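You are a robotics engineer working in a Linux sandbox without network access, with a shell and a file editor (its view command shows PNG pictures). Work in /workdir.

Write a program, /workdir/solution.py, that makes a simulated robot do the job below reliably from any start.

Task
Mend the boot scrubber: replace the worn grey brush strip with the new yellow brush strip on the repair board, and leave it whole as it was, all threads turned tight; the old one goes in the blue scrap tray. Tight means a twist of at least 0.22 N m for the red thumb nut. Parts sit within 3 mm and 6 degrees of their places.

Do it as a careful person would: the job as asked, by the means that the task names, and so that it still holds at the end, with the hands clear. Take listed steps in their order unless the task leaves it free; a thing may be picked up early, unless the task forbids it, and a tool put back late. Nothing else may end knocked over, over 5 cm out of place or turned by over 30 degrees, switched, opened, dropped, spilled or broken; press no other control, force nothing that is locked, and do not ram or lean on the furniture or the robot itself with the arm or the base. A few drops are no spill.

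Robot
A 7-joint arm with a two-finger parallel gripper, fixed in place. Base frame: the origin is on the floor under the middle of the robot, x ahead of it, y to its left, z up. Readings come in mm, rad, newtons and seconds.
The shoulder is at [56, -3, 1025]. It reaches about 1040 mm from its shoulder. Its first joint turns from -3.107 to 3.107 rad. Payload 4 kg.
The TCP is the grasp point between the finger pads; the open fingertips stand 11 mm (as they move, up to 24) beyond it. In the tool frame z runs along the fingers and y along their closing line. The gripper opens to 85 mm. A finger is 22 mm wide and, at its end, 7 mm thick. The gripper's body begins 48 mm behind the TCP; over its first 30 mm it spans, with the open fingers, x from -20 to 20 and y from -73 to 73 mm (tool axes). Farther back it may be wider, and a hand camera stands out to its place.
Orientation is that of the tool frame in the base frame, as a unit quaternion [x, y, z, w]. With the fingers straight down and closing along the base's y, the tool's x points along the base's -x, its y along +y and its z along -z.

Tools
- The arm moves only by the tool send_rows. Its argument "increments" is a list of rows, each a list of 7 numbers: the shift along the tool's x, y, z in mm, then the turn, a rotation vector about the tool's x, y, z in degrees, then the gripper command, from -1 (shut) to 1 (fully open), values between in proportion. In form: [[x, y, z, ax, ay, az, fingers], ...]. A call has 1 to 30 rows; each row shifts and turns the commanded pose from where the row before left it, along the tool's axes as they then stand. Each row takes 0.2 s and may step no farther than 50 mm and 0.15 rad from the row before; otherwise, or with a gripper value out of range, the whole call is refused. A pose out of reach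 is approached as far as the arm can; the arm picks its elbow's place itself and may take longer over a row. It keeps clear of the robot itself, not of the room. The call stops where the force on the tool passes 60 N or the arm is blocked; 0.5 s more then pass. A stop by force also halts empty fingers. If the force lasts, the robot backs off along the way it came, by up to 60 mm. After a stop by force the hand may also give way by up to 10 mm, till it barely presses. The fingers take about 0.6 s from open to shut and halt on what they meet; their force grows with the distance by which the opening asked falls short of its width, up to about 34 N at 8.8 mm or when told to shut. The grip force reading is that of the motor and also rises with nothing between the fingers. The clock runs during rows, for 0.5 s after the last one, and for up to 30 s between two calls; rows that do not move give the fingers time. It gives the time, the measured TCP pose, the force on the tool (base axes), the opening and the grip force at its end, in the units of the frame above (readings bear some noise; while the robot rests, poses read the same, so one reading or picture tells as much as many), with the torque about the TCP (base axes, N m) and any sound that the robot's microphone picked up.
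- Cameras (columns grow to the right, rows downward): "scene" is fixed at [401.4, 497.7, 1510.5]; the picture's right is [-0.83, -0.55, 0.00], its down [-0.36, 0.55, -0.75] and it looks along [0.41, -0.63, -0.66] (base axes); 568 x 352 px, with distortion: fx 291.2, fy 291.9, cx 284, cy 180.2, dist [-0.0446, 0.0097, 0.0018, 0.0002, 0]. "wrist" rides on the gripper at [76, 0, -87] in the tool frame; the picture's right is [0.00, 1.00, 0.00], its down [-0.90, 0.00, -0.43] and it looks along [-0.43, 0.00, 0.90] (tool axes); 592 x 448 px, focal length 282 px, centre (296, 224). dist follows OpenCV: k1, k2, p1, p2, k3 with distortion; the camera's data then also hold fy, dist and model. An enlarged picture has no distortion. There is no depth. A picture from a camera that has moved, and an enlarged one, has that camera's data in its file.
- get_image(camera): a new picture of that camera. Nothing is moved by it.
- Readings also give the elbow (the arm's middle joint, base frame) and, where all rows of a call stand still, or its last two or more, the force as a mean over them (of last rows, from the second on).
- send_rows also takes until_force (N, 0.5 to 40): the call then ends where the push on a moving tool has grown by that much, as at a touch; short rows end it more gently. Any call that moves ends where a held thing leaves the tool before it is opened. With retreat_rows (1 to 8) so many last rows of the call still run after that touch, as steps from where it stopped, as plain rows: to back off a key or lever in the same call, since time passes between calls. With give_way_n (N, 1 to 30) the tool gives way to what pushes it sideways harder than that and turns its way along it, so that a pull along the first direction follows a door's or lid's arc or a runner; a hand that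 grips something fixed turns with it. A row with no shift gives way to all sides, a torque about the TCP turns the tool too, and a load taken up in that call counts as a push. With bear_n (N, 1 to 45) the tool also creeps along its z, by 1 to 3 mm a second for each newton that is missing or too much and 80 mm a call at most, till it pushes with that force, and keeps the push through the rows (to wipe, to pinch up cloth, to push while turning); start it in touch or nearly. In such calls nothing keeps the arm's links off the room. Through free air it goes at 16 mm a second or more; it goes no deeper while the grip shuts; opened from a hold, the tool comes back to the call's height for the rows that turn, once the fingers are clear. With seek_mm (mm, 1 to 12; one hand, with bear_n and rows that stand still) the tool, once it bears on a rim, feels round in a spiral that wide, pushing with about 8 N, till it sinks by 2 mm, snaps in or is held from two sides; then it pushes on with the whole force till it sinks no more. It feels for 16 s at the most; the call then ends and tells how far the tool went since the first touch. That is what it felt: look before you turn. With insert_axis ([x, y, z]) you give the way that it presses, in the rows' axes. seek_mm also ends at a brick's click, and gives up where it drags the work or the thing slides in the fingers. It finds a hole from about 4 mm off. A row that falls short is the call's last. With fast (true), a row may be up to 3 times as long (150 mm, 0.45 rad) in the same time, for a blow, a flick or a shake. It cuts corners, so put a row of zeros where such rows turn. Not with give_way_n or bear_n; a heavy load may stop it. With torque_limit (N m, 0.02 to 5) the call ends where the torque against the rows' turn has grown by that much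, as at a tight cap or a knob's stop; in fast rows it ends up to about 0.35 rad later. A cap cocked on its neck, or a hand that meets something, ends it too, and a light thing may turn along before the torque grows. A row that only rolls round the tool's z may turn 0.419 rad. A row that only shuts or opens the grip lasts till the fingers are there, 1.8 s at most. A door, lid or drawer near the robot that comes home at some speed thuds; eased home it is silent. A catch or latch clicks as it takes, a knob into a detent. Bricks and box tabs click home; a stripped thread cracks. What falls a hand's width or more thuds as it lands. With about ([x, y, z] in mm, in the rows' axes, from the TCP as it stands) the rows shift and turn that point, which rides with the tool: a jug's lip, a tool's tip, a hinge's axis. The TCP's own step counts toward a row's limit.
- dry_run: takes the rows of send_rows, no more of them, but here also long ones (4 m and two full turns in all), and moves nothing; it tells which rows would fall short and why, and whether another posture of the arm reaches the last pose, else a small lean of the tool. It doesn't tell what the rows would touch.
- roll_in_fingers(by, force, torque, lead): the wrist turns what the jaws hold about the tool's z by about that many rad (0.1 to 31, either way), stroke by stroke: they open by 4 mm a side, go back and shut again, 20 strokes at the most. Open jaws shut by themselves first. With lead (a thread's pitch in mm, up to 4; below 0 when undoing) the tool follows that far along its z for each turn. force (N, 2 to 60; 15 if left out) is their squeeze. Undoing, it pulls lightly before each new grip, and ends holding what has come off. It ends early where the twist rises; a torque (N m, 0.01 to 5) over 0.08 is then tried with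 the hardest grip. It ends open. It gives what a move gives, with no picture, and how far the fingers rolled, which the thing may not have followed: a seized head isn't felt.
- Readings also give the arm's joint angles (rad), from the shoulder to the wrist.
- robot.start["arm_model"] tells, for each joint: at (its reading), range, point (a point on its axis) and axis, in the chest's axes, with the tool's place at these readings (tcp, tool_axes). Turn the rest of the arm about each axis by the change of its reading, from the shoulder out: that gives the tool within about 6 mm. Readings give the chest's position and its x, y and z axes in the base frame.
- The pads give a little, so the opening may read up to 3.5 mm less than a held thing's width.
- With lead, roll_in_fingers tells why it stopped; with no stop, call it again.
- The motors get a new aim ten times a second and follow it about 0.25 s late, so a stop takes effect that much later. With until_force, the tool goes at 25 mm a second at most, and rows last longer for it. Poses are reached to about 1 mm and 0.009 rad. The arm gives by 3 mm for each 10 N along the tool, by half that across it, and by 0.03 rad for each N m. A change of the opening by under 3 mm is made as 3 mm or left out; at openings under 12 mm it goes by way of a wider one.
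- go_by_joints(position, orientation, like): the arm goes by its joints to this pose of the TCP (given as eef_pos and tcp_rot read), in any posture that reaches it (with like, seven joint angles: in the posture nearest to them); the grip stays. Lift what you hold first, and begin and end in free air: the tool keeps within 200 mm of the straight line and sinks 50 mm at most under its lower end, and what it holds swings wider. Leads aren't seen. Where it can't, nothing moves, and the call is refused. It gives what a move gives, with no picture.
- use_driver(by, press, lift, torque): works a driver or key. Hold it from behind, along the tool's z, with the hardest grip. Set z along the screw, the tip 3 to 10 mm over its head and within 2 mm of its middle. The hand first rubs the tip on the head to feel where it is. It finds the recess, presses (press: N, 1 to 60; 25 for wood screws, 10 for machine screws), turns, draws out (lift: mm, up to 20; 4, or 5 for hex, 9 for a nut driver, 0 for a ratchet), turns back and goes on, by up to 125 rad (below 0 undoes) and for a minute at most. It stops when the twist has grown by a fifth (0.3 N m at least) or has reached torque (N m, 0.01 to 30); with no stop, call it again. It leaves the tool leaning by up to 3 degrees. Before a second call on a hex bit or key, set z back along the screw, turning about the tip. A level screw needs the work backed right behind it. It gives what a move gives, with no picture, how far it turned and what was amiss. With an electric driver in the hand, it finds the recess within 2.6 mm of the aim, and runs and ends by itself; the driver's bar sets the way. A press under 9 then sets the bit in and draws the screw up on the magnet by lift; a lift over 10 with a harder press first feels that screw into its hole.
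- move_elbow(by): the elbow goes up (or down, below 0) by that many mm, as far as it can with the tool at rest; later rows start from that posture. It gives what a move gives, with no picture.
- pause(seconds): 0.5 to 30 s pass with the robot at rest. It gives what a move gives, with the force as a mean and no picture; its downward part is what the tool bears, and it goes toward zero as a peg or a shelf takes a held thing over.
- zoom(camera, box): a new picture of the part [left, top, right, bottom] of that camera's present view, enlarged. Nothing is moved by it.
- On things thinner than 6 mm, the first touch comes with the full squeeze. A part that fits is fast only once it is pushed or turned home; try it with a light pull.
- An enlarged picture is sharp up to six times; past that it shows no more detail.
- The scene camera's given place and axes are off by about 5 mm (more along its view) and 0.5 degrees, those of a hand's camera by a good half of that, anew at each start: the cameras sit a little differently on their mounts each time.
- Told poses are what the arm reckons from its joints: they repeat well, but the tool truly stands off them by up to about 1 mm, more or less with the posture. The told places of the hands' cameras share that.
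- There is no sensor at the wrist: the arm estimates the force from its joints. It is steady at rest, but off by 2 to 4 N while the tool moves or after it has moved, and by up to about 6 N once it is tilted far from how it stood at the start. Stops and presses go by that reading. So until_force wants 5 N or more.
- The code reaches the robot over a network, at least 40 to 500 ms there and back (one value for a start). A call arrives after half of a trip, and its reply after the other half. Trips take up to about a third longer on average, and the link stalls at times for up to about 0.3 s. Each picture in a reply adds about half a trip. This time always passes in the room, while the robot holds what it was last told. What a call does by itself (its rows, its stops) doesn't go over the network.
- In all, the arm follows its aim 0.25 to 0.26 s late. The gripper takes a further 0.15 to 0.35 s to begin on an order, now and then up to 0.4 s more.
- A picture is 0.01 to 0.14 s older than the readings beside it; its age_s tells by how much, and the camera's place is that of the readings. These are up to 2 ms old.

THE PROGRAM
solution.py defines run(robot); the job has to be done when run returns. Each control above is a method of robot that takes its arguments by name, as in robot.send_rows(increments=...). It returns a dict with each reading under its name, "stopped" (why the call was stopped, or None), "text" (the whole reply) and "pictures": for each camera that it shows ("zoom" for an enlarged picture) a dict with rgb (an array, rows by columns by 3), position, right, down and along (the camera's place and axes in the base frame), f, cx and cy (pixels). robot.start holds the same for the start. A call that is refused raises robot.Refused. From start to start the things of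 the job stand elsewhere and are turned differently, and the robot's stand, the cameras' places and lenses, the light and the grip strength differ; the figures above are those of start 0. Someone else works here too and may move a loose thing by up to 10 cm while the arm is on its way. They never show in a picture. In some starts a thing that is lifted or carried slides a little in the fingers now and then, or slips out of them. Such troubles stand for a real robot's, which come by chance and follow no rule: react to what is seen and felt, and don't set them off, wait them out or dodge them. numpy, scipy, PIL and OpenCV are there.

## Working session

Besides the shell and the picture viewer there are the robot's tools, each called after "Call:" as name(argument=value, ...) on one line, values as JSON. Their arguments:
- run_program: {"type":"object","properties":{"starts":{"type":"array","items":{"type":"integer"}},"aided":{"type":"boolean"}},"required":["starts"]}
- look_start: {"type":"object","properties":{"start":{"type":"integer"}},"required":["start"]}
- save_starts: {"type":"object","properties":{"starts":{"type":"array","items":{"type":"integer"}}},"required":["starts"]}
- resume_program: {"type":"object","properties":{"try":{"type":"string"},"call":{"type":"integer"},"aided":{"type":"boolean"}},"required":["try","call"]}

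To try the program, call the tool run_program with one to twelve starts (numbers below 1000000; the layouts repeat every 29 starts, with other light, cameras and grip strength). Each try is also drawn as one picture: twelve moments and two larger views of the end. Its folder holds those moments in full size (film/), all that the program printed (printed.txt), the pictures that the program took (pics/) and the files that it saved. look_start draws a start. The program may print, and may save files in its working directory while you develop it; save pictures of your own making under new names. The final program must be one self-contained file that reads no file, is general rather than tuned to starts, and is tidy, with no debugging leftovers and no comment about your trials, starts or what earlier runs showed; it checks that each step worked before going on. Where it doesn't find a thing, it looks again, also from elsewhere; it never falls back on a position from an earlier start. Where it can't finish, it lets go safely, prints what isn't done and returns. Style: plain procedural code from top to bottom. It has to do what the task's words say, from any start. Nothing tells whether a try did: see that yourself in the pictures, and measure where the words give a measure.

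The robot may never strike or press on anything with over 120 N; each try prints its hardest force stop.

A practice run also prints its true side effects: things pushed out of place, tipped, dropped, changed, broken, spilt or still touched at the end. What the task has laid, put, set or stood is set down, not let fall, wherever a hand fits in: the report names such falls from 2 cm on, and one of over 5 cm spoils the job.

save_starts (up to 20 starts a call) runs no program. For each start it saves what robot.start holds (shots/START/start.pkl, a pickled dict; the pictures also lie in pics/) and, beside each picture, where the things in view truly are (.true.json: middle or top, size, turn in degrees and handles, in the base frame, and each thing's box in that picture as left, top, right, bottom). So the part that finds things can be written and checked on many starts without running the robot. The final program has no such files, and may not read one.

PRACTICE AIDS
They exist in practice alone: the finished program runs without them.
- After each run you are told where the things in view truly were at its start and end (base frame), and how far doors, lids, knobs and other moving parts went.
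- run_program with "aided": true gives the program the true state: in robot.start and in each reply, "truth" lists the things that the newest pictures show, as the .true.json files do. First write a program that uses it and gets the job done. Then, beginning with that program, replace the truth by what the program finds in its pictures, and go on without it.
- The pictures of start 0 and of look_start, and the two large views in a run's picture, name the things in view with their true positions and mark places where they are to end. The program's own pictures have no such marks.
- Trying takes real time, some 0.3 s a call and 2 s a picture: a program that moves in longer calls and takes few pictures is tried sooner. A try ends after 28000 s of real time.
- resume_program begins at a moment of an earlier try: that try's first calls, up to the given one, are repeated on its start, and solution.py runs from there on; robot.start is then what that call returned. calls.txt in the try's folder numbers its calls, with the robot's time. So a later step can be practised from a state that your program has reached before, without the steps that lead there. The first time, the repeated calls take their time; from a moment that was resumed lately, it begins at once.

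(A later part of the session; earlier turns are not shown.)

```bash
cd /workdir; sed -n 420,860p core.py
```

```text
    """The pose near the guess that lays the outline on the picture, and the share that agrees."""
    change = np.zeros(6)
    pixel = np.linalg.norm(guess[:3, 3] - view.camera[:3, 3]) / view.f
    for width in (reach, reach / 2, min(reach / 2, 0.8)):
        traced = trace_edges(view, edges, moved(guess, change * freedom), width)
        found = traced[traced[:, 7] > 0]
        spread = max(width / 4, 0.6 * pixel)

        def misses(trial):
            pixels = project(view, apply(moved(guess, trial * freedom), found[:, :3]))
            return np.sum((pixels - found[:, 3:5]) * found[:, 5:7], axis=1)

        change = least_squares(lambda trial: np.append(spread * np.arctan(misses(trial) / spread), 0.2 * trial),
                               change).x
    agree = np.abs(misses(change)) < max(min(reach / 5, 0.7), 1.2 * pixel)
    return moved(guess, change * freedom), found[agree, 8].sum() / max(traced[:, 8].sum(), 1.5)


# ---------------------------------------------------------------- moving the arm

def tool_pose(job):
    pose = pose_at(job.reply["eef_pos"])
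    pose[:3, :3] = Rotation.from_quat(job.reply["tcp_rot"]).as_matrix()
    return pose


def heading(job, tool):
    """How far the wrist is rolled from its middle at this tool pose."""
    away = tool[..., :3, 3] - job.shoulder
    return wrap(yaw_of(tool) - np.degrees(np.arctan2(away[..., 1], away[..., 0])))


def wrist_from_shoulder(job, tool):
    return backed(tool, WRIST_BEHIND_TCP)[..., :3, 3] - job.shoulder


def can_reach(job, tool):
    return np.linalg.norm(wrist_from_shoulder(job, tool)) <= WRIST_REACH


def uncramped(job, tool):
    """The tool pose, moved ahead if the wrist would come too near the shoulder."""
    return pose_at((max(WRIST_CLEARANCE - wrist_from_shoulder(job, tool)[0], 0), 0, 0)) @ tool


def within_reach(job, tool):
    """The tool pose, leant back just enough for the wrist to get there."""
    tool = tool.copy()
    sideways = np.cross(tool[:3, 3] - job.shoulder, UP)
    lean = Rotation.from_rotvec(0.25 * sideways / np.linalg.norm(sideways), degrees=True).as_matrix()
    for _ in range(120):
        if can_reach(job, tool):
            break
        tool[:3, :3] = lean @ tool[:3, :3]
    return tool


def send(job, steps, **options):
    """Sends rows and tells whether they were stopped. Raises LookupError if the load is lost."""
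    rows = [[*map(float, step), job.fingers] for step in steps]
    for first in range(0, len(rows), 30):
        job.reply = job.robot.send_rows(increments=rows[first:first + 30], **options)
        if job.held:
            job.held.pose = tool_pose(job) @ job.in_hand
            if job.reply["opening"] < 12 or "left the tool" in (job.reply["stopped"] or ""):
                part, job.held = job.held, None
                raise LookupError(f"the {part.name} slipped out of the fingers")
        if job.reply["stopped"]:
            return True
    return False


def path(job, start, goal, step=35.0, turn_step=7.5):
    """Tool poses on the straight way to the goal; a long roll goes the way round that the wrist allows."""
    turn = start[:3, :3].T @ goal[:3, :3]
    twist = np.degrees(np.arctan2(turn[1, 0] - turn[0, 1], turn[0, 0] + turn[1, 1]))
    swing = Rotation.from_matrix(turn @ pose_at(0, -twist)[:3, :3]).as_rotvec(degrees=True)
    if abs(twist) > 20:
        twist += 360 * round((heading(job, start) - heading(job, goal) - twist) / 360)
    shift = start[:3, :3].T @ (goal[:3, 3] - start[:3, 3])
    count = 1 + int(max(np.linalg.norm(shift) / step, np.hypot(np.linalg.norm(swing), twist) / turn_step))
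    return [moved(start, [*shift * t, *swing * t]) @ pose_at(0, twist * t) for t in np.linspace(0, 1, count + 1)]


def steps_along(poses):
    hops = [np.linalg.inv(before) @ after for before, after in zip(poses, poses[1:])]
    return [[*hop[:3, 3], *Rotation.from_matrix(hop[:3, :3]).as_rotvec(degrees=True)] for hop in hops]


def go(job, goal, step=35.0, **options):
    """Moves the tool straight to the goal and tells whether it was stopped."""
    return send(job, steps_along(path(job, tool_pose(job), within_reach(job, goal), step)) + [np.zeros(6)], **options)


def settle(job, goal, tolerance=0.6):
    """Takes out most of the little by which the joints have missed a goal."""
    for _ in range(3):
        miss = np.linalg.inv(tool_pose(job)) @ within_reach(job, goal)
        turn = Rotation.from_matrix(miss[:3, :3]).as_rotvec(degrees=True)
        if np.hypot(*miss[:2, 3]) < tolerance and abs(miss[2, 3]) < 1.2 and np.abs(turn).max() < 0.6 * tolerance:
            return
        send(job, [np.append(0.6 * miss[:3, 3], 0.5 * turn), np.zeros(6)])


def lower(job, goal, force=8.0):
    """Feels its way down to the goal and returns how far above it the tool has stopped."""
    for _ in range(5):
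        before = job.reply["eef_pos"][2]
        if not go(job, goal, step=5.0, until_force=force) or before - job.reply["eef_pos"][2] < 1:
            break
    return job.reply["eef_pos"][2] - goal[2, 3]


def feel_in(job):
    """Bears lightly on the rim that the held part has met and feels round for the hole."""
    send(job, [np.zeros(6)] * 2, bear_n=7, seek_mm=4, insert_axis=(-tool_pose(job)[2, :3]).tolist())


def travel_height(job, tools):
    """The TCP's height at which the hand and its load, turned like these poses, pass over everything."""
    load = np.zeros((1, 3)) if job.held is None else apply(job.in_hand, corners(job.held))
    hang = max(26, -min((load @ tool[2, :3]).min() for tool in tools))
    top = max(apply(thing.pose, corners(thing))[:, 2].max() for thing in others(job, job.held))
    return max(job.frame.pose[2, 3] + TRAVEL_HEIGHT, top + 17 + hang)


def rise(job, height=None):
    """Goes straight up to the travel height; a leaning hand that can't get there is set upright."""
    tool = tool_pose(job)
    goal = raised(tool, (height or travel_height(job, [tool])) - tool[2, 3])
    if goal[2, 3] > tool[2, 3] + 3:
        go(job, goal, step=12.0 if job.held else 25.0)
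    if goal[2, 3] > job.reply["eef_pos"][2] + 12:
        go(job, hand_over(level(goal)), step=12.0)


def travel(job, goal):
    """Goes up and over to the goal, or to the travel height above it."""
    height = travel_height(job, path(job, tool_pose(job), goal))
    rise(job, height)
    if go(job, raised(goal, max(height - goal[2, 3], 0)), step=30.0):
        raise RuntimeError(f"the arm was stopped on its way: {job.reply['stopped']}")


def go_to_lookout(job, x, y):
    """Takes the hand high over a place, with the arm in its usual posture."""
    tool = hand_over(pose_at((x, y, LOOKOUT_HEIGHT)), lean=20)
    if job.frame is not None:
        travel(job, tool)
        job.reply = job.robot.move_elbow(by=300)
    try:
        job.reply = job.robot.go_by_joints(position=tool[:3, 3].tolist(), like=ELBOW_UP,
                                           orientation=Rotation.from_matrix(tool[:3, :3]).as_quat().tolist())
    except job.robot.Refused:
        go(job, tool)


def set_fingers(job, opening):
    job.fingers = float(np.clip(opening / 42.5 - 1, -1, 1))
    send(job, [np.zeros(6)])


def roll(job, angle, lead=0.0, **options):
    """Rolls the tool, clockwise from above, following a thread of this lead."""
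    count = 1 + int(abs(angle) / 23)
    return send(job, [[0, 0, lead * angle / 360 / count, 0, 0, angle / count]] * count, **options)


# ---------------------------------------------------------------- finding things

def others(job, part):
    return [job.frame] + [other for other in job.parts if other is not part and other.pose is not None]


def seat_of(job, part):
    return job.frame.pose @ part.seat


def on_seat(job, part):
    """Whether the part is at, or straight above, its place in the scrubber."""
    return part.seat is not None and np.linalg.norm((part.pose - seat_of(job, part))[:2, 3]) < 5


def is_scrapped(job, part):
    """Whether the part is the worn strip and lies down inside the scrap tray."""
    points = apply(np.linalg.inv(job.tray.pose) @ part.pose, corners(part))
    room = (job.tray.length / 2 + 3, job.tray.width / 2 + 3)
    return part is job.worn and np.all(np.abs(points[:, :2]) < room) and points[:, 2].max() < 22


def turned_like(part, pose, reference):
    """Of the two ways round that a strip or the tray can be read, the one nearer the reference."""
    flip = part.kind != "brush" and abs(wrap(yaw_of(pose) - yaw_of(reference))) > 90
    return pose @ pose_at(0, 180) if flip else pose


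def measure(job, part, guess, freedom=LOOSE):
    """The part's exact pose if it is within a few mm of the guess, else None."""
    if part.kind == "nut":
        view = look(job, guess[:3, 3], 20)
        pose, score = search(view, part.stencil, guess[:3, 3], 12, [0], 0.5)
        pose, share = fit_edges(view, part.edges, pose, 1.5, ROUND)
        return pose if score > 0.25 and share > 0.8 else None
    view = hide(look(job), [job.held] if job.held not in (None, part) else [])
    freedom, least = (LYING, 0.45) if part.kind == "tray" else (freedom, 0.7)
    pose, share = fit_edges(view, part.edges, guess, 5.0, freedom)
    return pose if share > least else None


def spot(job, part, view, centre, radius):
    """Searches a view for the part, on the board or at its seat's height; None if it isn't there."""
    taken = [other.pose[:3, 3] for other in others(job, part) if other.kind == part.kind]
    heights = [part.height] + ([] if part.seat is None else [part.seat[2, 3]])
    cell = 1.0 if part.kind == "nut" else 2.0
    matches = [search(view, part.stencil, np.append(centre[:2], job.frame.pose[2, 3] + height), radius, part.yaws,
                      cell, taken) for height in heights]
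    pose, score = max(matches, key=lambda match: match[1])
    if score < 0.35:
        return None
    if part.kind == "nut":
        return measure(job, part, pose)
    pose, share = fit_edges(view, part.edges, pose, 5.0, LYING)
    return pose if share > 0.55 else None


def viewpoints(job, near):
    """Tool poses that look down on a place, first from close by and then from farther round."""
    for back, aside, height in ((50, 0, 200), (70, 0, 270), (70, 110, 270), (70, -110, 270), (170, 0, 270)):
        place = pose_at(np.append(near[:2], job.frame.pose[2, 3] + height), yaw_of(job.frame.pose))
        yield uncramped(job, hand_over(place @ pose_at((-back, aside, 0)), lean=20))


def find(job, part):
    """Looks for the part round the place where it was last seen, then all over the board."""
    places = [apply(job.frame.pose, (-25, y, 0)) for y in (210, -210)]
    tries = [(tool, place) for tools in zip(*[viewpoints(job, place) for place in places])
             for tool, place in zip(tools, places)]
    if part.pose is not None:
        tries = [(tool, part.pose[:3, 3]) for tool in viewpoints(job, part.pose[:3, 3])] + tries[2:6]
    for tool, place in tries:
        travel(job, tool)
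        pose = spot(job, part, hide(look(job), [job.held] if job.held else []), place, 200)
        if pose is not None:
            part.pose = turned_like(part, pose, job.frame.pose)
            return
    raise LookupError(f"the {part.name} isn't standing anywhere in sight")


def shift_frame(job, pose):
    """Takes a new pose of the frame, which carries along whatever sits in it."""
    for part in job.parts:
        if part.pose is not None and part is not job.held and on_seat(job, part):
            part.pose = pose @ np.linalg.inv(job.frame.pose) @ part.pose
    job.frame.pose = pose


def measure_frame(job):
    """Fits the open frame's walls and strips in a new picture; tells whether they were there."""
    covers = [part for part in job.parts if part is job.held or part.kind == "brush"]
    edges = job.frame.edges + [(shade, apply(strip.seat, points), outward @ strip.seat[:3, :3].T, one_sided)
                               for strip in job.strips if strip is not job.held and on_seat(job, strip)
                               for shade, points, outward, one_sided in strip.edges]
    pose, share = fit_edges(hide(look(job), covers), edges, job.frame.pose, 3.0, FLAT)
    if share > 0.6:
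        shift_frame(job, pose)
    return share > 0.6


def find_frame(job):
    """Finds the frame again, by a side brush that sits on it or else by its strips."""
    mounted = [part for part in job.brushes if part is not job.held and on_seat(job, part)]
    if mounted:
        brush = mounted[0]
        riders = [(part, np.linalg.inv(job.frame.pose) @ part.pose) for part in job.parts
                  if part is not job.held and part.pose is not None and on_seat(job, part)]
        find(job, brush)
        job.frame.pose = pose_at(np.append(apply(brush.pose, np.linalg.inv(brush.seat)[:3, 3])[:2], job.frame.pose[2, 3]),
                                 yaw_of(brush.pose) - yaw_of(brush.seat))
        for part, place in riders:
            part.pose = job.frame.pose @ place
        return
    for tool in viewpoints(job, job.frame.pose[:3, 3]):
        travel(job, tool)
        view = hide(look(job), [job.held] if job.held else [])
        pose, score = search(view, job.frame.stencil, apply(job.frame.pose, STRIP_TOP * UP), 140,
                             yaw_of(job.frame.pose) + np.arange(-45, 46, 1.5), 2.0)
        if score > 0.3:
            shift_frame(job, raised(pose, -STRIP_TOP))
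            if measure_frame(job):
                return
    raise RuntimeError("the scrubber's frame can't be found")


def nut_pair(view):
    """The tops of two round red things of a nut's size that stand a stud spacing apart."""
    _, _, stats, centres = cv2.connectedComponentsWithStats((view.layers["red"] > 0.9).astype(np.uint8))
    blobs = [(ray_through(view, centre), 2 * np.sqrt(area / np.pi)) for (_, _, w, h, area), centre in zip(stats, centres)
             if area > 60 and area > 0.6 * w * h and max(w, h) < 1.5 * min(w, h)]
    best, least = None, 0.25
    for (first, first_size), (second, second_size) in combinations(blobs, 2):
        drop = 2 * STUD_Y / np.linalg.norm(first - second)
        sizes = [size / view.f * drop * (ray @ view.camera[:3, 2]) for ray, size in ((first, first_size), (second, second_size))]
        misfit = np.abs(np.array(sizes) / 35 - 1).max()
        if misfit < least and NUT_DROPS[0] < drop < NUT_DROPS[1]:
            best, least = [view.camera[:3, 3] + drop * ray for ray in (first, second)], misfit
    return best


def frame_from_nuts(job, tops):
    """The frame's pose, with its x pointing away from the robot."""
    middle, span = np.mean(tops, axis=0), tops[1] - tops[0]
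    pose = pose_at(middle - NUT_TOP * UP, np.degrees(np.arctan2(span[1], span[0])) - 90)
    return pose if abs(heading(job, pose)) <= 90 else pose @ pose_at(0, 180)


def lay_out(job, pose):
    """Sets up the model of the whole scrubber at this pose of its frame."""
    job.frame = new_frame(pose)
    job.nuts = [new_nut("right thumb nut", pose_at((0, -STUD_Y, NUT_TOP)), pose_at((-30, -145, 0))),
                new_nut("left thumb nut", pose_at((0, STUD_Y, NUT_TOP)), pose_at((-142, STUD_Y, 0)))]
    job.brushes = [new_side_brush("right side brush", pose_at((0, -STUD_Y, BRUSH_TOP)), pose_at((-40, -210, 0))),
                   new_side_brush("left side brush", pose_at((0, STUD_Y, BRUSH_TOP), 180), pose_at((-165, -45, 0), -90))]
    job.strips = [new_strip("strip", pose_at((x, 0, STRIP_TOP), 90)) for x in SLOTS_X]
    job.parts = job.nuts + job.brushes + job.strips
    for part in job.parts:
        part.pose = seat_of(job, part)


def sight_scrubber(job, x, y):
    """Looks from high over a place for two thumb nuts on two side brushes."""
    job.frame = None
    go_to_lookout(job, x, y)
    job.white = white_of(job.robot.get_image(camera="wrist")["pictures"]["wrist"]["rgb"])
    view = look(job)
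    tops = nut_pair(view)
    if tops is None:
        return False
    lay_out(job, frame_from_nuts(job, tops))
    return all(search(view, brush.stencil, brush.pose[:3, 3], 8, [yaw_of(brush.pose)], 2.0)[1] > 0.2
               for brush in job.brushes)


def calibrate(job):
    """Finds how the hand camera truly sits, from views of both nuts' holes from near and far."""
    sightings = []
    for index, nut in enumerate(job.nuts):
        inward = -np.sign(nut.seat[1, 3])
        for back, aside, height, turn, lean in ((50, 130, 170, 0, 20), (50, 0, 170, 0, 20), (0, 0, 60, 0, 22),
                                                (0, 0, 35, 80, 0), (0, 0, 35, -80, 0), (25, 0, 40, 0, 0)):
            place = pose_at(nut.pose[:3, 3], yaw_of(job.frame.pose) + turn)
            travel(job, hand_over(place @ pose_at((-back, inward * aside, height)), lean))
            pose = measure(job, nut, level(nut.pose))
            if pose is None:
                return False
            camera = tool_pose(job) @ job.camera_in_tool
            sightings.append((index, camera, apply(np.linalg.inv(moved(camera, job.mount)), pose[:3, 3])))
            nut.pose = level(pose)

    def misses(unknown):
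        tops = np.column_stack([unknown[6:10].reshape(2, 2), [unknown[10]] * 2])
        rows = [unknown[:6] / [3, 3, 3, 0.3, 0.3, 0.3], [(np.linalg.norm(tops[0] - tops[1]) - 2 * STUD_Y) / 0.3]]
        for index, camera, seen in sightings:
            miss = apply(np.linalg.inv(moved(camera, unknown[:6])), tops[index]) - seen
            distance = np.linalg.norm(seen)
            depth = miss @ seen / distance
            rows += [(miss - depth * seen / distance) / (0.1 + distance / 2000), [depth / (distance / 170) ** 2]]
        return np.concatenate(rows)

    first, second = (nut.pose[:3, 3] for nut in job.nuts)
    fit = least_squares(misses, np.concatenate([job.mount, first[:2], second[:2], first[2:]]))
    if np.abs(fit.fun).max() > 6:
        return False
    job.mount = fit.x[:6]
    lay_out(job, frame_from_nuts(job, np.column_stack([fit.x[6:10].reshape(2, 2), [fit.x[10]] * 2])))
    return True


def find_board(job):
    """Finds the outline of the board that the scrubber stands on."""
    job.board = new_board()
    for back, height in ((110, 270), (150, 330), (60, 330)):
        travel(job, hand_over(job.frame.pose @ pose_at((-back, 0, height)), lean=20))
        job.board.pose, score = search(look(job), job.board.stencil, job.frame.pose[:3, 3], 200,
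                                       yaw_of(job.frame.pose) + np.arange(-90, 90, 2), 4.0)
        if score > 0.3:
            return
    raise RuntimeError("the repair board can't be made out")


def take_stock(job):
    """Finds the scrubber, its board, the scrap tray and the new strip."""
    set_fingers(job, 85)
    if not any(sight_scrubber(job, x, y) and calibrate(job) for x, y in LOOKOUTS):
        job.frame = None
        raise RuntimeError("the scrubber can't be found")
    find_board(job)
    job.tray, job.spare = new_tray(), new_strip("new strip", None)
    job.parts += [job.tray, job.spare]
    find(job, job.tray)
    find(job, job.spare)


def pick_out_worn_strip(job):
    """Tells the grey strip from the yellow ones in the open frame."""
    for tool in viewpoints(job, job.frame.pose[:3, 3]):
        travel(job, tool)
        if not measure_frame(job):
            find_frame(job)
            continue
        view = look(job)
        tufts = [apply(job.frame.pose, plan_grid((x, 0, STRIP_TOP + 14), 6, 1.0) * [1, 8, 1]) for x in SLOTS_X]
        yellow = np.array([sample(view, "yellow", project(view, points)).mean() for points in tufts])
        if np.sort(yellow)[0] < 0.5 * np.sort(yellow)[1]:
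            break
    else:
        raise RuntimeError("the worn strip can't be told from the others")
    job.worn = job.strips[np.argmin(yellow)]
    grey = new_strip("worn strip", None, "black")
    job.worn.name, job.worn.stencil, job.worn.boxes = grey.name, grey.stencil, grey.boxes
    job.spare.seat = job.worn.seat
    job.strips.append(job.spare)


# ---------------------------------------------------------------- picking up and setting down

def hand_room(job, part, tool):
    return room_for(apply(tool, hand_points(part.opening, part.width)), others(job, part)).min()


def choose_grasp(job, part):
    """The hand's pose in the part's axes: the plainest one that keeps clear of the neighbours."""
    if part.kind == "nut":
        ways = [(turn, lean, 0, 0) for turn in range(0, 360, 15) for lean in (0, -20, 20)]
    else:
        ways = [(turn, part.lean, tip, -np.sign(tip) * 1.5) for turn in (0, 180) for tip in (0, -6, 6, -12, 12)]
    best, top_score = None, -np.inf
    for turn, lean, tip, aside in ways:
        grasp = hand_over(pose_at(part.rise * UP, turn) @ pose_at((0, aside, 0)), lean, tip)
        tool = level(part.pose) @ grasp
        twist = abs(heading(job, tool))
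        backwards = part.kind == "brush" and abs(heading(job, seat_of(job, part) @ grasp)) > 90
```

```bash
cd /workdir; sed -n 860,1230p core.py
```

```text
        backwards = part.kind == "brush" and abs(heading(job, seat_of(job, part) @ grasp)) > 90
        score = (min(hand_room(job, part, tool), 8 if part.kind == "nut" else 2) - 0.004 * twist
                 - 20 * (twist > MOST_ROLL) - 10 * backwards - 0.15 * abs(tip) - 0.35 * abs(lean - part.lean))
        if score > top_score:
            best, top_score = grasp, score
    return best


def reach_for(job, part):
    """Brings the open fingers round the part, looking again at each stage of the way down."""
    rise(job)
    set_fingers(job, part.opening)
    for attempt in range(8):
        if attempt > 0:
            was_seated = on_seat(job, part)
            find(job, part)
            if was_seated and abs(part.pose[2, 3] - seat_of(job, part)[2, 3]) < 4 and not on_seat(job, part):
                find_frame(job)
        travel(job, level(part.pose) @ choose_grasp(job, part))
        pose = measure(job, part, level(part.pose))
        if pose is None:
            continue
        part.pose = pose
        grasp = choose_grasp(job, part)
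        travel(job, level(part.pose) @ grasp)
        above = 22 + corners(part)[:, 2].max()
        for height in (above, 0):
            if lower(job, raised(level(part.pose) @ grasp, height)) > 3:
                break
            pose = measure(job, part, level(part.pose))
            if pose is None or apart(pose, part.pose, part.length) > 4:
                break
            part.pose = pose
            if height:
                settle(job, raised(level(pose) @ grasp, height), 0.8)
        else:
            return
    raise LookupError(f"the fingers can't get round the {part.name}")


def grip(job, part, width=None):
    set_fingers(job, 0)
    if abs(job.reply["opening"] - (width or part.width) + 0.5) > 3.5:
        raise LookupError(f"the fingers missed the {part.name}")


def take_hold(job, part):
    """Notes that the gripped part now rides with the hand, square to the finger pads."""
    in_hand = np.linalg.inv(tool_pose(job)) @ part.pose
    if part.kind != "nut":
        pitch = np.degrees(np.arctan2(-in_hand[0, 2], -in_hand[2, 2]))
        in_hand = moved(moved(pose_at(in_hand[:3, 3] * [1, 0, 1]), (0, 0, 0, 0, pitch, 0)), (0, 0, 0, 180, 0, 0)) \
            @ pose_at(0, 0 if in_hand[0, 0] > 0 else 180)
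    job.held, job.in_hand = part, in_hand


def measure_hold(job):
    """Looks at how the held part sits in the fingers; tells whether it could be made out."""
    part = job.held
    pose = measure(job, part, tool_pose(job) @ job.in_hand, PINCHED)
    if pose is not None:
        part.pose, job.in_hand = pose, np.linalg.inv(tool_pose(job)) @ pose
    return pose is not None


def release(job):
    part, job.held = job.held, None
    set_fingers(job, part.opening)


def pick_up(job, part):
    reach_for(job, part)
    if part.kind == "nut" and on_seat(job, part):
        unscrew(job, part)
    else:
        grip(job, part)
        take_hold(job, part)
    rise(job)


def tool_for(job, target):
    """The tool pose that holds the part at the target, with room for the fingers and little roll."""
    part = job.held
    tools = [target @ pose_at(0, turn) @ np.linalg.inv(job.in_hand) for turn in part.turns]
    if part.kind == "nut":
        return max(tools, key=lambda tool: min(hand_room(job, part, tool), 8) - 0.03 * abs(heading(job, tool)))
    return min(tools, key=lambda tool: abs(heading(job, tool)))


def set_down(job, target, slack=10.0):
    """Lowers the held part and lets go if it meets the ground within the slack of the target's height."""
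    if lower(job, raised(tool_for(job, target), slack + 15)) < 3:
        measure_hold(job)
        if 2 < lower(job, raised(tool_for(job, target), -slack - 2), force=6.0) < 2 * slack + 2:
            release(job)
            return True
    rise(job)
    return False


def free_places(job, part, wish, margin, spacing):
    """Poses on the board, turned like the wish, with room round the part: the best come first."""
    spots = apply(job.board.pose, plan_grid(0, BOARD_HALF[1], 5.0).reshape(-1, 3))
    lattice = product(*map(np.linspace, corners(part).min(axis=0), corners(part).max(axis=0), (11, 3, 3)))
    outlines = spots[:, None] + np.unique((list(lattice) @ wish[:3, :3].T * [1, 1, 0]).round(), axis=0) + UP
    to_edge = (BOARD_HALF - np.abs(apply(np.linalg.inv(job.board.pose), outlines)[..., :2])).min(axis=(1, 2))
    spots, outlines, to_edge = (values[to_edge > 0] for values in (spots, outlines, to_edge))
    room = room_for(outlines, others(job, part)).min(axis=1)
    score = np.minimum(room, margin) + np.minimum(to_edge, margin) - 0.1 * np.linalg.norm(spots - wish[:3, 3], axis=1)
    free = room > 4
    while free.any():
        best = spots[np.argmax(np.where(free, score, -np.inf))]
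        yield pose_at(best - wish[:3, 3] - (corners(part) @ wish[2, :3]).min() * UP) @ wish
        free &= np.linalg.norm(spots - best, axis=1) > spacing


def park(job):
    """Sets the held part down on the board, near its resting place and clear of everything else."""
    part = job.held
    for (least_room, slack), turn in product(((4, 10), (0, 40)), (0, 90)):
        targets = free_places(job, part, job.frame.pose @ part.rest @ pose_at(0, turn), 14, 30)
        tools = ((target, tool_for(job, target)) for target in targets)
        usable = ((target, tool) for target, tool in tools if can_reach(job, tool)
                  and abs(heading(job, tool)) < MOST_ROLL and hand_room(job, part, tool) > least_room)
        for target, tool in islice(usable, 2):
            travel(job, tool)
            if set_down(job, target, slack):
                return
    raise RuntimeError(f"there is no free place for the {part.name}")


def handle(job, part, put):
    """Picks the part up and puts it, starting over after a slip, a miss or a failed check."""
    for attempt in range(8):
        try:
            if attempt > 0:
                stand_up(job, part, attempt % 2 == 0)
                if is_scrapped(job, part):
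                    return
            pick_up(job, part)
            if put(job, part):
                return
            if job.held:
                park(job)
        except LookupError as mishap:
            print(f"Trying again: {mishap}.")
            set_fingers(job, max(part.opening, job.reply["opening"] + 8))
            go(job, backed(tool_pose(job), 40), step=15.0)
    raise RuntimeError(f"the {part.name} couldn't be put in its place")


# ---------------------------------------------------------------- finding a part that has fallen

def beyond_board(job, points):
    """How far points lie behind or beside the board, where the bench is cluttered."""
    local = apply(np.linalg.inv(job.board.pose), points)
    return np.maximum(local[..., 0] - BOARD_HALF[0], np.abs(local[..., 1]) - BOARD_HALF[1])


def cast(eyes, rays, thing, pose):
    """For each ray (a column), how far it runs to the thing, or infinity, and which box it meets."""
    back = np.linalg.inv(pose).astype(np.float32)
    eyes, rays = back[:3, :3] @ eyes + back[:3, 3:], back[:3, :3] @ rays
    if thing.kind == "nut":
        normals = np.vstack([circle(1.0, 12)[:6], UP]).astype(np.float32)
        eyes, rays = normals @ eyes, normals @ rays
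    reach, met = np.full(rays.shape[1], np.inf, np.float32), np.zeros(rays.shape[1], int)
    for index, (_, xs, ys, zs) in enumerate(thing.boxes):
        bounds = np.array([xs] * (len(rays) - 2) + [ys, zs], np.float32).T[..., None]
        first, second = (bounds - eyes) / (rays + 1e-9)
        entry = np.minimum(first, second).max(axis=0)
        hit = entry < np.minimum(np.maximum(first, second).min(axis=0), reach)
        reach[hit], met[hit] = entry[hit], index
    return reach, met


def gather_rays(job, part, centre, radius):
    """Rays through a ball round the centre from views on all sides, and what each of them shows.

    A ray has the distance to the known thing that it ends on, and for each box of the part a gain:
    by how much that box's colour would suit it better than the known thing's.
    """
    gathered = []
    for back, aside, lean in ((50, 0, 20), (50, 170, 20), (230, 0, 45), (50, -170, 20), (-110, 0, 0)):
        x, y, _ = apply(np.linalg.inv(job.board.pose), centre) + (-back, aside, 0)
        place = (min(x, BOARD_HALF[0] - 60), np.clip(y, 20 - BOARD_HALF[1], BOARD_HALF[1] - 20), 245)
        travel(job, uncramped(job, hand_over(job.board.pose @ pose_at(place), lean)))
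        view = look(job, centre, 1.2 * radius)
        eye = view.camera[:3, 3]
        across = np.random.default_rng(0).uniform(-radius, radius, (12000, 2)) @ view.camera[:3, :2].T
        pixels = project(view, centre + across)[:, None]
        seen = sample(view, "seen", pixels)[:, 0] > 0.9
        rays = (centre + across - eye)[seen].T
        rays, eyes = rays / np.linalg.norm(rays, axis=0), np.tile(eye[:, None], seen.sum())

        def colours(thing):
            return np.array([sample(view, box[0], pixels)[seen, 0] for box in thing.boxes])

        depth, explained = np.full(seen.sum(), 9999.0), np.full(seen.sum(), 0.35)
        for thing in [job.board] + others(job, part):
            reach, met = cast(eyes, rays, thing, thing.pose)
            explained = np.where(reach < depth, np.choose(met, colours(thing)), explained)
            depth = np.minimum(reach, depth)
        gathered.append(np.vstack([eyes, rays, depth, colours(part) - explained]))
    return np.random.default_rng(0).permutation(np.hstack(gathered), axis=1).astype(np.float32)


def fit_to_rays(job, part, table, hints):
    """The pose, hinted at or turned any way, in which the part explains most, and its body's mean gain."""
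    hull, middle = corners(part), pose_at(-part.height / 2 * UP)
    units = np.array([0.15 * np.ptp(hull[:, 0]) / 2] * 3 + [20] * 3)
    to_board = np.linalg.inv(job.board.pose)

    def shifted(pose, change):
        """The pose changed about the part's middle, but kept out of the board and the bench."""
        pose = moved(pose @ middle, change) @ np.linalg.inv(middle)
        points = apply(to_board @ pose, hull)
        ground = -1 - BOARD_THICKNESS * (np.abs(points[:, :2]) > BOARD_HALF).any(axis=1)
        return raised(pose, max(0, (ground - points[:, 2]).max()))

    def gains(pose, count):
        reach, met = cast(table[:3, :count], table[3:6, :count], part, pose)
        hits = np.flatnonzero(reach < table[6, :count] + 3)
        return table[7 + met[hits], hits], met[hits]

    def polish(poses, keep, count, stride):
        def loss(change, pose):
            return -gains(shifted(pose, change * units), count)[0].sum()
        best = sorted(poses, key=lambda pose: loss(np.zeros(6), pose))[:keep]
        options = {"initial_simplex": stride * np.vstack([np.eye(6), np.full(6, -0.3)]), "maxfev": 200}
        return [shifted(pose, minimize(loss, np.zeros(6), (pose,), "Nelder-Mead", options=options).x * units)
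                for pose in best]

    odd = table[:, table[7] > 0.5]
    if odd.shape[1] < 20:
        return None, 0.0
    rng, poses, stances = np.random.default_rng(0), [], part.rightings + part.stances
    for count, ray in enumerate(odd.T[rng.integers(odd.shape[1], size=6000)]):
        stance = stances[count // 2 % len(stances)] if count % 2 else rng.uniform(-180, 180, 3)
        pose = pose_at(0, rng.uniform(0, 360)) @ turned(stance)
        inside = apply(pose, [rng.uniform(*span) for span in part.boxes[0][1:]])
        height = job.board.pose[2, 3] + rng.exponential(35)
        poses.append(pose_at(ray[:3] + ray[3:6] * (height - ray[2]) / ray[5] - inside) @ pose)
    poses = polish(polish(poses, 40, 5000, 1.0) + hints, 6, 15000, 0.7)
    pose = polish(poses, 1, 30000, 0.3)[0]
    lookalikes = [shifted(pose, (0, 0, 0, *turn)) for turn in (0 * UP, *180 * np.eye(3), (90, 0, 0), (-90, 0, 0))]
    pose = polish(polish(polish(lookalikes, 6, 15000, 0.5), 3, 60000, 0.2), 1, 60000, 0.1)[0]
    gain, met = gains(pose, 60000)
    return pose, gain[met == 0].sum() / max(np.sum(met == 0), 50)


def locate(job, part):
    """Finds the part however it lies: first round where it was last seen, then all over the board."""
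    for place in [part.pose[:3, 3]] + [apply(job.board.pose, (0, y, 0)) for y in (-200, 200, 0)]:
        centre = np.append(place[:2], job.board.pose[2, 3] + 30)
        hints = [part.pose] + ([] if part.seat is None else [seat_of(job, part)])
        for radius in (200, 30 + part.length / 2):
            pose, gain = fit_to_rays(job, part, gather_rays(job, part, centre, radius), hints)
            if gain < 0.45 or beyond_board(job, pose[:3, 3]) > 100:
                break
            centre, hints = apply(pose, -part.height / 2 * UP), [pose]
        else:
            if part.kind == "brush":
                # It looks much the same turned end over end, but a fall leaves it pointing as it did.
                twins = (pose, moved(pose, (0, 0, -part.height, 0, 180, 0)))
                pose = max(twins, key=lambda twin: np.sum((twin * part.pose)[:3, :3] @ (2, 0, 1)))
            part.pose = pose
            return
    raise RuntimeError(f"the {part.name} can't be found")


# ---------------------------------------------------------------- standing a fallen part up again

def lean_of(tools):
    return np.degrees(np.arccos(np.clip(-tools[..., 2, 2], -1, 1)))


def map_cells(job, points):
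    """The row and column in the obstacle map that each point lies over."""
    cells = (points[..., :2] - (job.board.pose[:2, 3] - MAP_HALF - MAP_CELL / 2)) / MAP_CELL
    return np.clip(cells, 0, 2 * MAP_HALF / MAP_CELL).astype(np.int32)


def obstacle_map(job, part):
    """How high the clutter and the other things stand round the board, grown by 0, 4 and 10 mm."""
    grid = plan_grid(job.board.pose[:3, 3], MAP_HALF, MAP_CELL)
    heights = grid[..., 2] + np.clip(2 * beyond_board(job, grid) - 45, -45, 260)
    for thing in others(job, part):
        for _, *box in thing.boxes:
            points = apply(thing.pose, list(product(*box)))
            hull = cv2.convexHull(map_cells(job, points)[:, ::-1].copy())
            heights = np.maximum(heights, cv2.fillConvexPoly(0 * heights, hull, points[:, 2].max()))
    return np.dstack([cv2.dilate(heights, np.ones((1 + 2 * round(margin / MAP_CELL),) * 2)) + margin
                      for margin in (0, 4, 10)])


def suits_arm(job, tools):
    """For each tool pose, whether the arm with its elbow up can come in to it and lift from it."""
    suits = (lean_of(tools) < MOST_LEAN) & (np.abs(heading(job, tools)) < MOST_ROLL)
    for poses in (backed(tools, 30), raised(tools, 140)):
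        x, y, z = wrist_from_shoulder(job, poses).T
        out, span = np.hypot(x, y), np.sqrt(x * x + y * y + z * z)
        cosine = (FOREARM ** 2 + span ** 2 - UPPER_ARM ** 2) / (2 * FOREARM * span)
        pitch = np.arctan2(z, out) - np.arccos(np.clip(cosine, -1, 1))
        forearms = np.column_stack([np.cos(pitch) * x / out, np.cos(pitch) * y / out, np.sin(pitch)])
        bend = np.degrees(np.arccos(np.clip(np.sum(forearms * tools[:, :3, 2], axis=1), -1, 1)))
        suits &= (span < WRIST_REACH) & (out > WRIST_CLEARANCE) & (bend < MOST_BEND)
    return suits


def arm_gets_to(job, tools):
    """Asks the robot whether it could work at these tool poses in turn."""
    poses = [tool_pose(job)]
    for tool in tools:
        before = backed(tool, 60)
        poses += path(job, poses[-1], raised(before, 120), 200, 40)[1:] + [before, tool, raised(tool, 140)]
    rows = [[*map(float, step), 0.0] for step in steps_along(poses)]
    return "short" not in job.robot.dry_run(increments=rows)["text"]


def all_grasps(part):
    """The tool poses, in the part's axes, that touch it with the pads alone; their widths and costs."""
    itself = SimpleNamespace(pose=np.eye(4), boxes=part.boxes)
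    spins = np.array([turned((0, angle, 0)) @ pose_at(0, flip) for angle in range(0, 360, 5) for flip in (0, 180)])
    found = []
    for (spot, width), (x, inset) in product(part.pinches, ((0, 10), (0, 4), (4, 7), (-4, 7), (8, 4), (-8, 4))):
        grasps = spot @ spins @ pose_at((x, 0, inset - fingertip(width)))
        clear = room_for(apply_each(grasps, hand_points(width + 12, width)), [itself]).min(axis=1) > 2
        cost = 0.06 * abs(spot[0, 3]) + 0.25 * (10 - min(inset, 11 - abs(x)))
        found += [(grasp, width, cost) for grasp in grasps[clear]]
    return [np.array(column) for column in zip(*found)]


def grasp_costs(job, part, pose, grasps, widths, obstacles):
    """How awkward each grasp is with the part at this pose: infinite where it can't be made."""
    tools = pose @ grasps
    ground = job.board.pose[2, 3]
    ground -= BOARD_THICKNESS * (apply(pose, corners(part))[:, 2].min() < ground - 5)
    costs, suits = np.full(len(tools), np.inf), suits_arm(job, tools)
    for width in np.unique(widths):
        points = hand_points(width + 12, width)
        chosen = np.flatnonzero(suits & (widths == width))
        over_ground = (tools[chosen, 2, :3] @ points.T).min(axis=1) + tools[chosen, 2, 3] - ground
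        chosen, over_ground = chosen[over_ground > 1], over_ground[over_ground > 1]
        swept = apply_each(tools[chosen], np.vstack([points[::2], points[::5] - 30 * UP, points[::5] - 60 * UP]))
        touches = (swept[..., 2:] < obstacles[tuple(np.moveaxis(map_cells(job, swept), -1, 0))]).any(axis=1)
        costs[chosen] = (0.0004 * lean_of(tools[chosen]) ** 2 + 0.5 * np.maximum(3.5 - over_ground, 0)
                         + touches @ (30, 12, 2))
    return costs


def placings(job, part, stances):
    """Free poses all over the board in these stances, turned every way; tight and tall ones cost more."""
    wishes = [job.frame.pose @ part.rest @ pose_at(0, turn) @ turned(stance)
              for stance, turn in product(stances, range(0, 360, 45))]
    return [(pose, min(0.25 * rank, 2) + 0.01 * np.ptp(corners(part) @ pose[2, :3]))
            for wish in wishes for rank, pose in enumerate(free_places(job, part, wish, 50, 40 + part.height))]


def plan_turn(job, part):
    """The first move on the cheapest way, from placing to placing, to one where the part stands clear."""
    grasps, widths, costs = all_grasps(part)
    obstacles = obstacle_map(job, part)
    plain = [hand_over(pose_at(part.rise * UP, turn), part.lean) for turn in (0, 180)]
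    starts = [(part.pose @ pose_at(0, turn), 0.0) for turn in part.turns]
    goals = [(pose, cost) for pose, cost in placings(job, part, part.rightings)
             if all(hand_room(job, part, level(pose) @ grasp) > 1 for grasp in plain)]
    poses, extras = zip(*starts, *goals, *placings(job, part, part.stances))
    table = np.array([grasp_costs(job, part, pose, grasps, widths, obstacles) + costs + extra
                      for pose, extra in zip(poses, extras)])
    picks, places = table[:len(starts)], table[len(starts):]
```

```bash
cd /workdir; sed -n 1230,1556p core.py
```

```text
    picks, places = table[:len(starts)], table[len(starts):]
    places[places > 30] = np.inf
    for row, tool in product(range(len(starts)), job.missed):
        picks[row] += 20 * np.all(np.abs(poses[row] @ grasps - tool)[:, :3] < (0.3, 0.3, 0.3, 30), axis=(1, 2))
    for _ in range(60):
        to_go = np.where(np.arange(len(places)) < len(goals), 0, np.inf)
        for _ in range(5):
            onward = (places + to_go[:, None]).min(axis=0)
            to_go = np.minimum(to_go, 6 + (places + onward).min(axis=1))
        start, grasp = np.unravel_index(np.argmin(picks + onward), picks.shape)
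        if np.isinf(picks[start, grasp] + onward[grasp]):
            break
        target = len(starts) + np.argmin(places[:, grasp] + to_go)
        tools = [poses[row] @ grasps[grasp] for row in (start, target)]
        if arm_gets_to(job, tools):
            return SimpleNamespace(grasp=grasps[grasp], width=widths[grasp], start=poses[start], target=poses[target])
        alike = np.abs(grasps - grasps[grasp])[:, :3, :3].max(axis=(1, 2)) < 0.15
        table[target if arm_gets_to(job, tools[:1]) else start, alike] = np.inf
    return None


def turn_over(job, part, way):
    """Takes the part with a leaning hand and sets it down in its new stance."""
    tool = way.start @ way.grasp
    job.missed.append(tool)
    set_fingers(job, way.width + 12)
    travel(job, backed(tool, 60))
    for distance in (60, 20, 0):
        if lower(job, backed(tool, distance)) > 4:
            raise LookupError(f"the fingers can't get round the {part.name}")
        if distance < 60:
            settle(job, backed(tool, distance))
    grip(job, part, way.width)
    job.missed.clear()
    job.held, job.in_hand = part, np.linalg.inv(way.grasp)
    for tool in (way.target @ way.grasp, way.start @ way.grasp):
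        travel(job, tool)
        if lower(job, raised(tool, 12)) < 8:
            break
    settle(job, raised(tool, 12))
    lower(job, raised(tool, -10), force=5.0)
    job.held = None
    set_fingers(job, way.width + 12)
    go(job, backed(tool_pose(job), 50), step=10.0)


def stands_clear(job, part):
    """Whether the part is about upright on the board, with room for the hand."""
    return (part.pose[2, 2] > 0.94 and abs(part.pose[2, 3] - job.board.pose[2, 3] - part.height) < 6
            and hand_room(job, part, level(part.pose) @ choose_grasp(job, part)) > 0)


def stand_up(job, part, move_anyway):
    """Finds a part that may have fallen, and turns it until it stands in its seat or on the board."""
    for moves in range(7):
        if part is job.worn:
            with suppress(LookupError):
                find(job, job.tray)
        locate(job, part)
        if is_scrapped(job, part):
            return
        if on_seat(job, part) and tilt_of(part.pose) < 8:
            part.pose = raised(level(part.pose), part.height * (part.pose[2, 2] < 0))
            return
        if stands_clear(job, part) and (moves > 0 or not move_anyway):
            return
        go_to_lookout(job, *LOOKOUTS[0])
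        way = plan_turn(job, part)
        if way is None:
            return
        turn_over(job, part, way)
        go_to_lookout(job, *LOOKOUTS[0])
    raise LookupError(f"the {part.name} won't stand up")


# ---------------------------------------------------------------- the thumb nuts

def centre_on(job, nut, wrist):
    """Opens, rolls the wrist to this heading and centres the fingers round the nut on its stud."""
    set_fingers(job, nut.opening)
    roll(job, heading(job, tool_pose(job)) - wrist)
    pose = measure(job, nut, level(nut.pose))
    if pose is None or apart(pose, nut.pose) > 5:
        raise LookupError(f"the {nut.name} isn't on its stud")
    nut.pose = pose
    settle(job, hand_over(pose_at(pose[:3, 3] + nut.rise * UP, yaw_of(tool_pose(job)))), 0.9)


def height_over_seat(job, part):
    return part.pose[2, 3] - seat_of(job, part)[2, 3]


def unscrew(job, nut):
    """Turns the nut until a light pull lifts it off its stud."""
    for _ in range(20):
        centre_on(job, nut, -HALF_STROKE)
        grip(job, nut)
        take_hold(job, nut)
        roll(job, -2 * HALF_STROKE, THREAD_PITCH)
        if height_over_seat(job, nut) > THREAD_LENGTH - 0.5:
            before = job.reply["eef_pos"][2]
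            stopped = send(job, [[0, 0, -1.25, 0, 0, 0]] * 4, until_force=7)
            if job.reply["eef_pos"][2] > before + 2.5:
                return
            if not stopped:
                send(job, [[0, 0, 5, 0, 0, 0]])
        job.held = None
    raise RuntimeError(f"the {nut.name} won't come off")


def measure_stud(job, nut):
    """The middle of the stud's tip, a dark spot over the side brush; None if it isn't seen."""
    tip = raised(seat_of(job, nut), STUD_TOP - NUT_TOP)
    view = look(job, tip[:3, 3], 15)
    stencil = [("wood", (-0.5, 2.5), (-2, 2), -2), ("wood", (-5, -2.5), (-3, 3), 1)]
    stencil += mirrored("wood", (-2, 2), (4.5, 7), 0.5)
    pose, score = search(view, stencil, tip[:3, 3], 6, [yaw_of(tool_pose(job))], 0.25)
    pose, share = fit_edges(view, dark_spot_edges(2.0), pose, 1.6, FLAT * [1, 1, 0, 0, 0, 0])
    return pose[:3, 3] if score > 0.5 and share > 0.7 else None


def start_nut(job, nut):
    """Sets the held nut onto its stud; tells whether it has sunk onto the tip."""
    for _ in range(4):
        travel(job, hand_over(seat_of(job, nut) @ pose_at((-25, 0, 0))))
        tip = measure_stud(job, nut)
        if tip is None:
            find_frame(job)
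            continue
        if not measure_hold(job) or tilt_of(job.in_hand) > 4:
            return False
        foot = apply(job.in_hand, -nut.height * UP)
        tool = hand_over(pose_at(tip, HALF_STROKE - heading(job, pose_at(tip)))) @ pose_at(-foot)
        go(job, raised(tool, 9))
        go(job, raised(tool, 3))
        settle(job, raised(tool, 3))
        if lower(job, raised(tool, -7), force=6.0) > 5:
            feel_in(job)
        if -6 < job.reply["eef_pos"][2] - tool[2, 3] < -2:
            return True
    return False


def twist_after(job, angle):
    roll(job, angle)
    return job.reply["ft_torque"][2]


def tighten(job, nut):
    """Turns the seated nut on in small steps and returns the most twist that it has taken."""
    centre_on(job, nut, 45)
    idle = np.mean([twist_after(job, angle) for angle in (-3, 3) * 3])
    grip(job, nut)
    twists, most = [0.0, 0.0], 0.0
    while most < TWIST_AIM and len(twists) < 25:
        twists.append(twist_after(job, 4) - idle)
        most = max(most, np.mean(twists[-3:]))
    set_fingers(job, nut.opening)
    return most


def screw_on(job, nut):
    """Puts the held nut on its stud and turns it until it is tight and down on the side brush."""
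    if not start_nut(job, nut):
        return False
    send(job, [[0, 0, 0.7, 0, 0, 0]])
    roll(job, 2 * HALF_STROKE, THREAD_PITCH)
    job.held = None
    for _ in range(20):
        centre_on(job, nut, HALF_STROKE)
        grip(job, nut)
        if roll(job, 2 * HALF_STROKE, THREAD_PITCH, torque_limit=TWIST_SEATED):
            twist = tighten(job, nut)
            if twist > TWIST_TIGHT and height_over_seat(job, nut) < 1.5:
                print(f"The {nut.name} is tight at about {twist:.2f} N m.")
                rise(job)
                return True
    set_fingers(job, nut.opening)
    return False


# ---------------------------------------------------------------- the strips and side brushes

def put_aside(job, part):
    park(job)
    return True


def put_in_tray(job, strip):
    """Lays the held strip in the middle of the scrap tray and checks that it lies there."""
    tray = job.tray
    for _ in range(5):
        target = raised(tray.pose, TRAY_FLOOR + strip.height - tray.height)
        travel(job, tool_for(job, target))
        lower(job, raised(tool_for(job, target), tray.height + 12))
        pose = measure(job, tray, tray.pose)
        if pose is not None and apart(pose, tray.pose, tray.length) < 6 and set_down(job, target):
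            break
        find(job, tray)
    else:
        return False
    strip.seat = None
    find(job, tray)
    pose = measure(job, strip, level(strip.pose))
    if pose is not None:
        strip.pose = pose
    return pose is not None and is_scrapped(job, strip)


def sight_frame(job, part):
    """Measures the frame from over the held part's seat, with the load out of the way."""
    for _ in range(3):
        aside = (0, 60, 0) if part.kind == "brush" else (0, 0, 0)
        travel(job, tool_for(job, seat_of(job, part) @ pose_at(aside)))
        if measure_frame(job):
            return
        find_frame(job)
    raise RuntimeError("the scrubber's frame can't be seen well enough")


def line_up(job, target, height):
    """Brings the held part to this height over the target, allowing for how it sits in the fingers."""
    lower(job, raised(tool_for(job, target), height + 7))
    measure_hold(job)
    tool = tool_for(job, target)
    lower(job, raised(tool, height))
    settle(job, raised(tool, height))
    return tool


def slide_on_brush(job, target):
    """Lowers the held side brush down its stud and past the frame's wall."""
    tool = line_up(job, target, STUD_TOP - STRIP_TOP + 3)
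    over_wall = raised(tool, WALL_TOP - STRIP_TOP + 3)
    if lower(job, over_wall) > 3:
        feel_in(job)
    else:
        settle(job, over_wall)
    lower(job, raised(tool, -4))


def slide_in_strip(job, target):
    """Lowers the held strip between the walls and then the lugs; it tips if an end catches."""
    strip = job.held
    for edge in (WALL_TOP, LUG_TOP):
        gate = edge - (STRIP_TOP - strip.height)
        tool = line_up(job, target, gate + 3)
        lower(job, raised(tool, gate - 9))
        measure_hold(job)
        if tilt_of(strip.pose) > 1.5 or height_over_seat(job, strip) > gate - 3:
            return


def sits_right(job, part):
    """Looks whether the part lies flat and square in its seat."""
    pose = measure(job, part, part.pose)
    if pose is None:
        return False
    part.pose = pose
    return apart(pose, turned_like(part, seat_of(job, part), pose), part.length) < 2.6


def put_in_seat(job, part):
    """Fits the held strip into its slot, or the side brush onto its stud."""
    if abs(heading(job, tool_for(job, seat_of(job, part)))) > MOST_ROLL - 20:
        return False
    nudge = np.zeros(3)
    for across, turn in [(0, 0), (0, 0), (0.8, 0.4), (-0.8, -0.4), (0.8, -0.4), (-0.8, 0.4)]:
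        sight_frame(job, part)
        target = pose_at(nudge) @ seat_of(job, part) @ pose_at((0, across, 0), turn)
        travel(job, tool_for(job, target))
        (slide_on_brush if part.kind == "brush" else slide_in_strip)(job, target)
        if sits_right(job, part):
            release(job)
            return sits_right(job, part)
        if tilt_of(part.pose) > 1.5:
            nudge -= 0.6 * np.sign(part.pose[2, 0]) * level(part.pose)[:3, 0]  # away from the end that caught
    return False


def check_whole(job):
    """Looks once more at everything that was put back."""
    for part in job.brushes:
        travel(job, level(part.pose) @ choose_grasp(job, part))
        if not sits_right(job, part):
            raise RuntimeError(f"the {part.name} doesn't sit right")


def let_go(job):
    """Sets down whatever is still held and takes the hand up, clear of the work."""
    if job.frame is None:
        return
    try:
        if job.held:
            park(job)
    except (RuntimeError, LookupError):
        if job.held:
            lower(job, raised(tool_pose(job), job.frame.pose[2, 3] - job.reply["eef_pos"][2]), force=6.0)
    job.held = None
    set_fingers(job, 50)
    travel(job, hand_over(job.frame.pose @ pose_at((-130, 0, 280)), lean=20))


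def run(robot):
    job = SimpleNamespace(robot=robot, reply=robot.start, wrist=robot.start["pictures"]["wrist"], fingers=1.0,
                          mount=np.zeros(6), frame=None, worn=None, held=None, missed=[])
    job.camera_in_tool = np.linalg.inv(tool_pose(job)) @ camera_pose(job.wrist)
    job.shoulder = np.array(robot.start["chest position"]) + [60, 0, 0]
    steps = [
        ("find the scrubber, the new strip and the tray", lambda: take_stock(job)),
        ("take off the thumb nuts", lambda: [handle(job, nut, put_aside) for nut in job.nuts]),
        ("take off the side brushes", lambda: [handle(job, brush, put_aside) for brush in job.brushes]),
        ("pick out the worn strip", lambda: pick_out_worn_strip(job)),
        ("lay the worn strip in the scrap tray", lambda: handle(job, job.worn, put_in_tray)),
        ("fit the new strip", lambda: handle(job, job.spare, put_in_seat)),
        ("put back the side brushes", lambda: [handle(job, brush, put_in_seat) for brush in job.brushes[::-1]]),
        ("screw on and tighten the thumb nuts", lambda: [handle(job, nut, screw_on) for nut in job.nuts]),
        ("check the scrubber", lambda: check_whole(job)),
    ]
    try:
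        while steps:
            steps[0][1]()
            steps.pop(0)
        print("The scrubber is mended.")
    except (RuntimeError, LookupError, robot.Refused) as trouble:
        print(f"Stopped: {trouble}. Not done: {'; '.join(name for name, _ in steps)}.")
    let_go(job)
```

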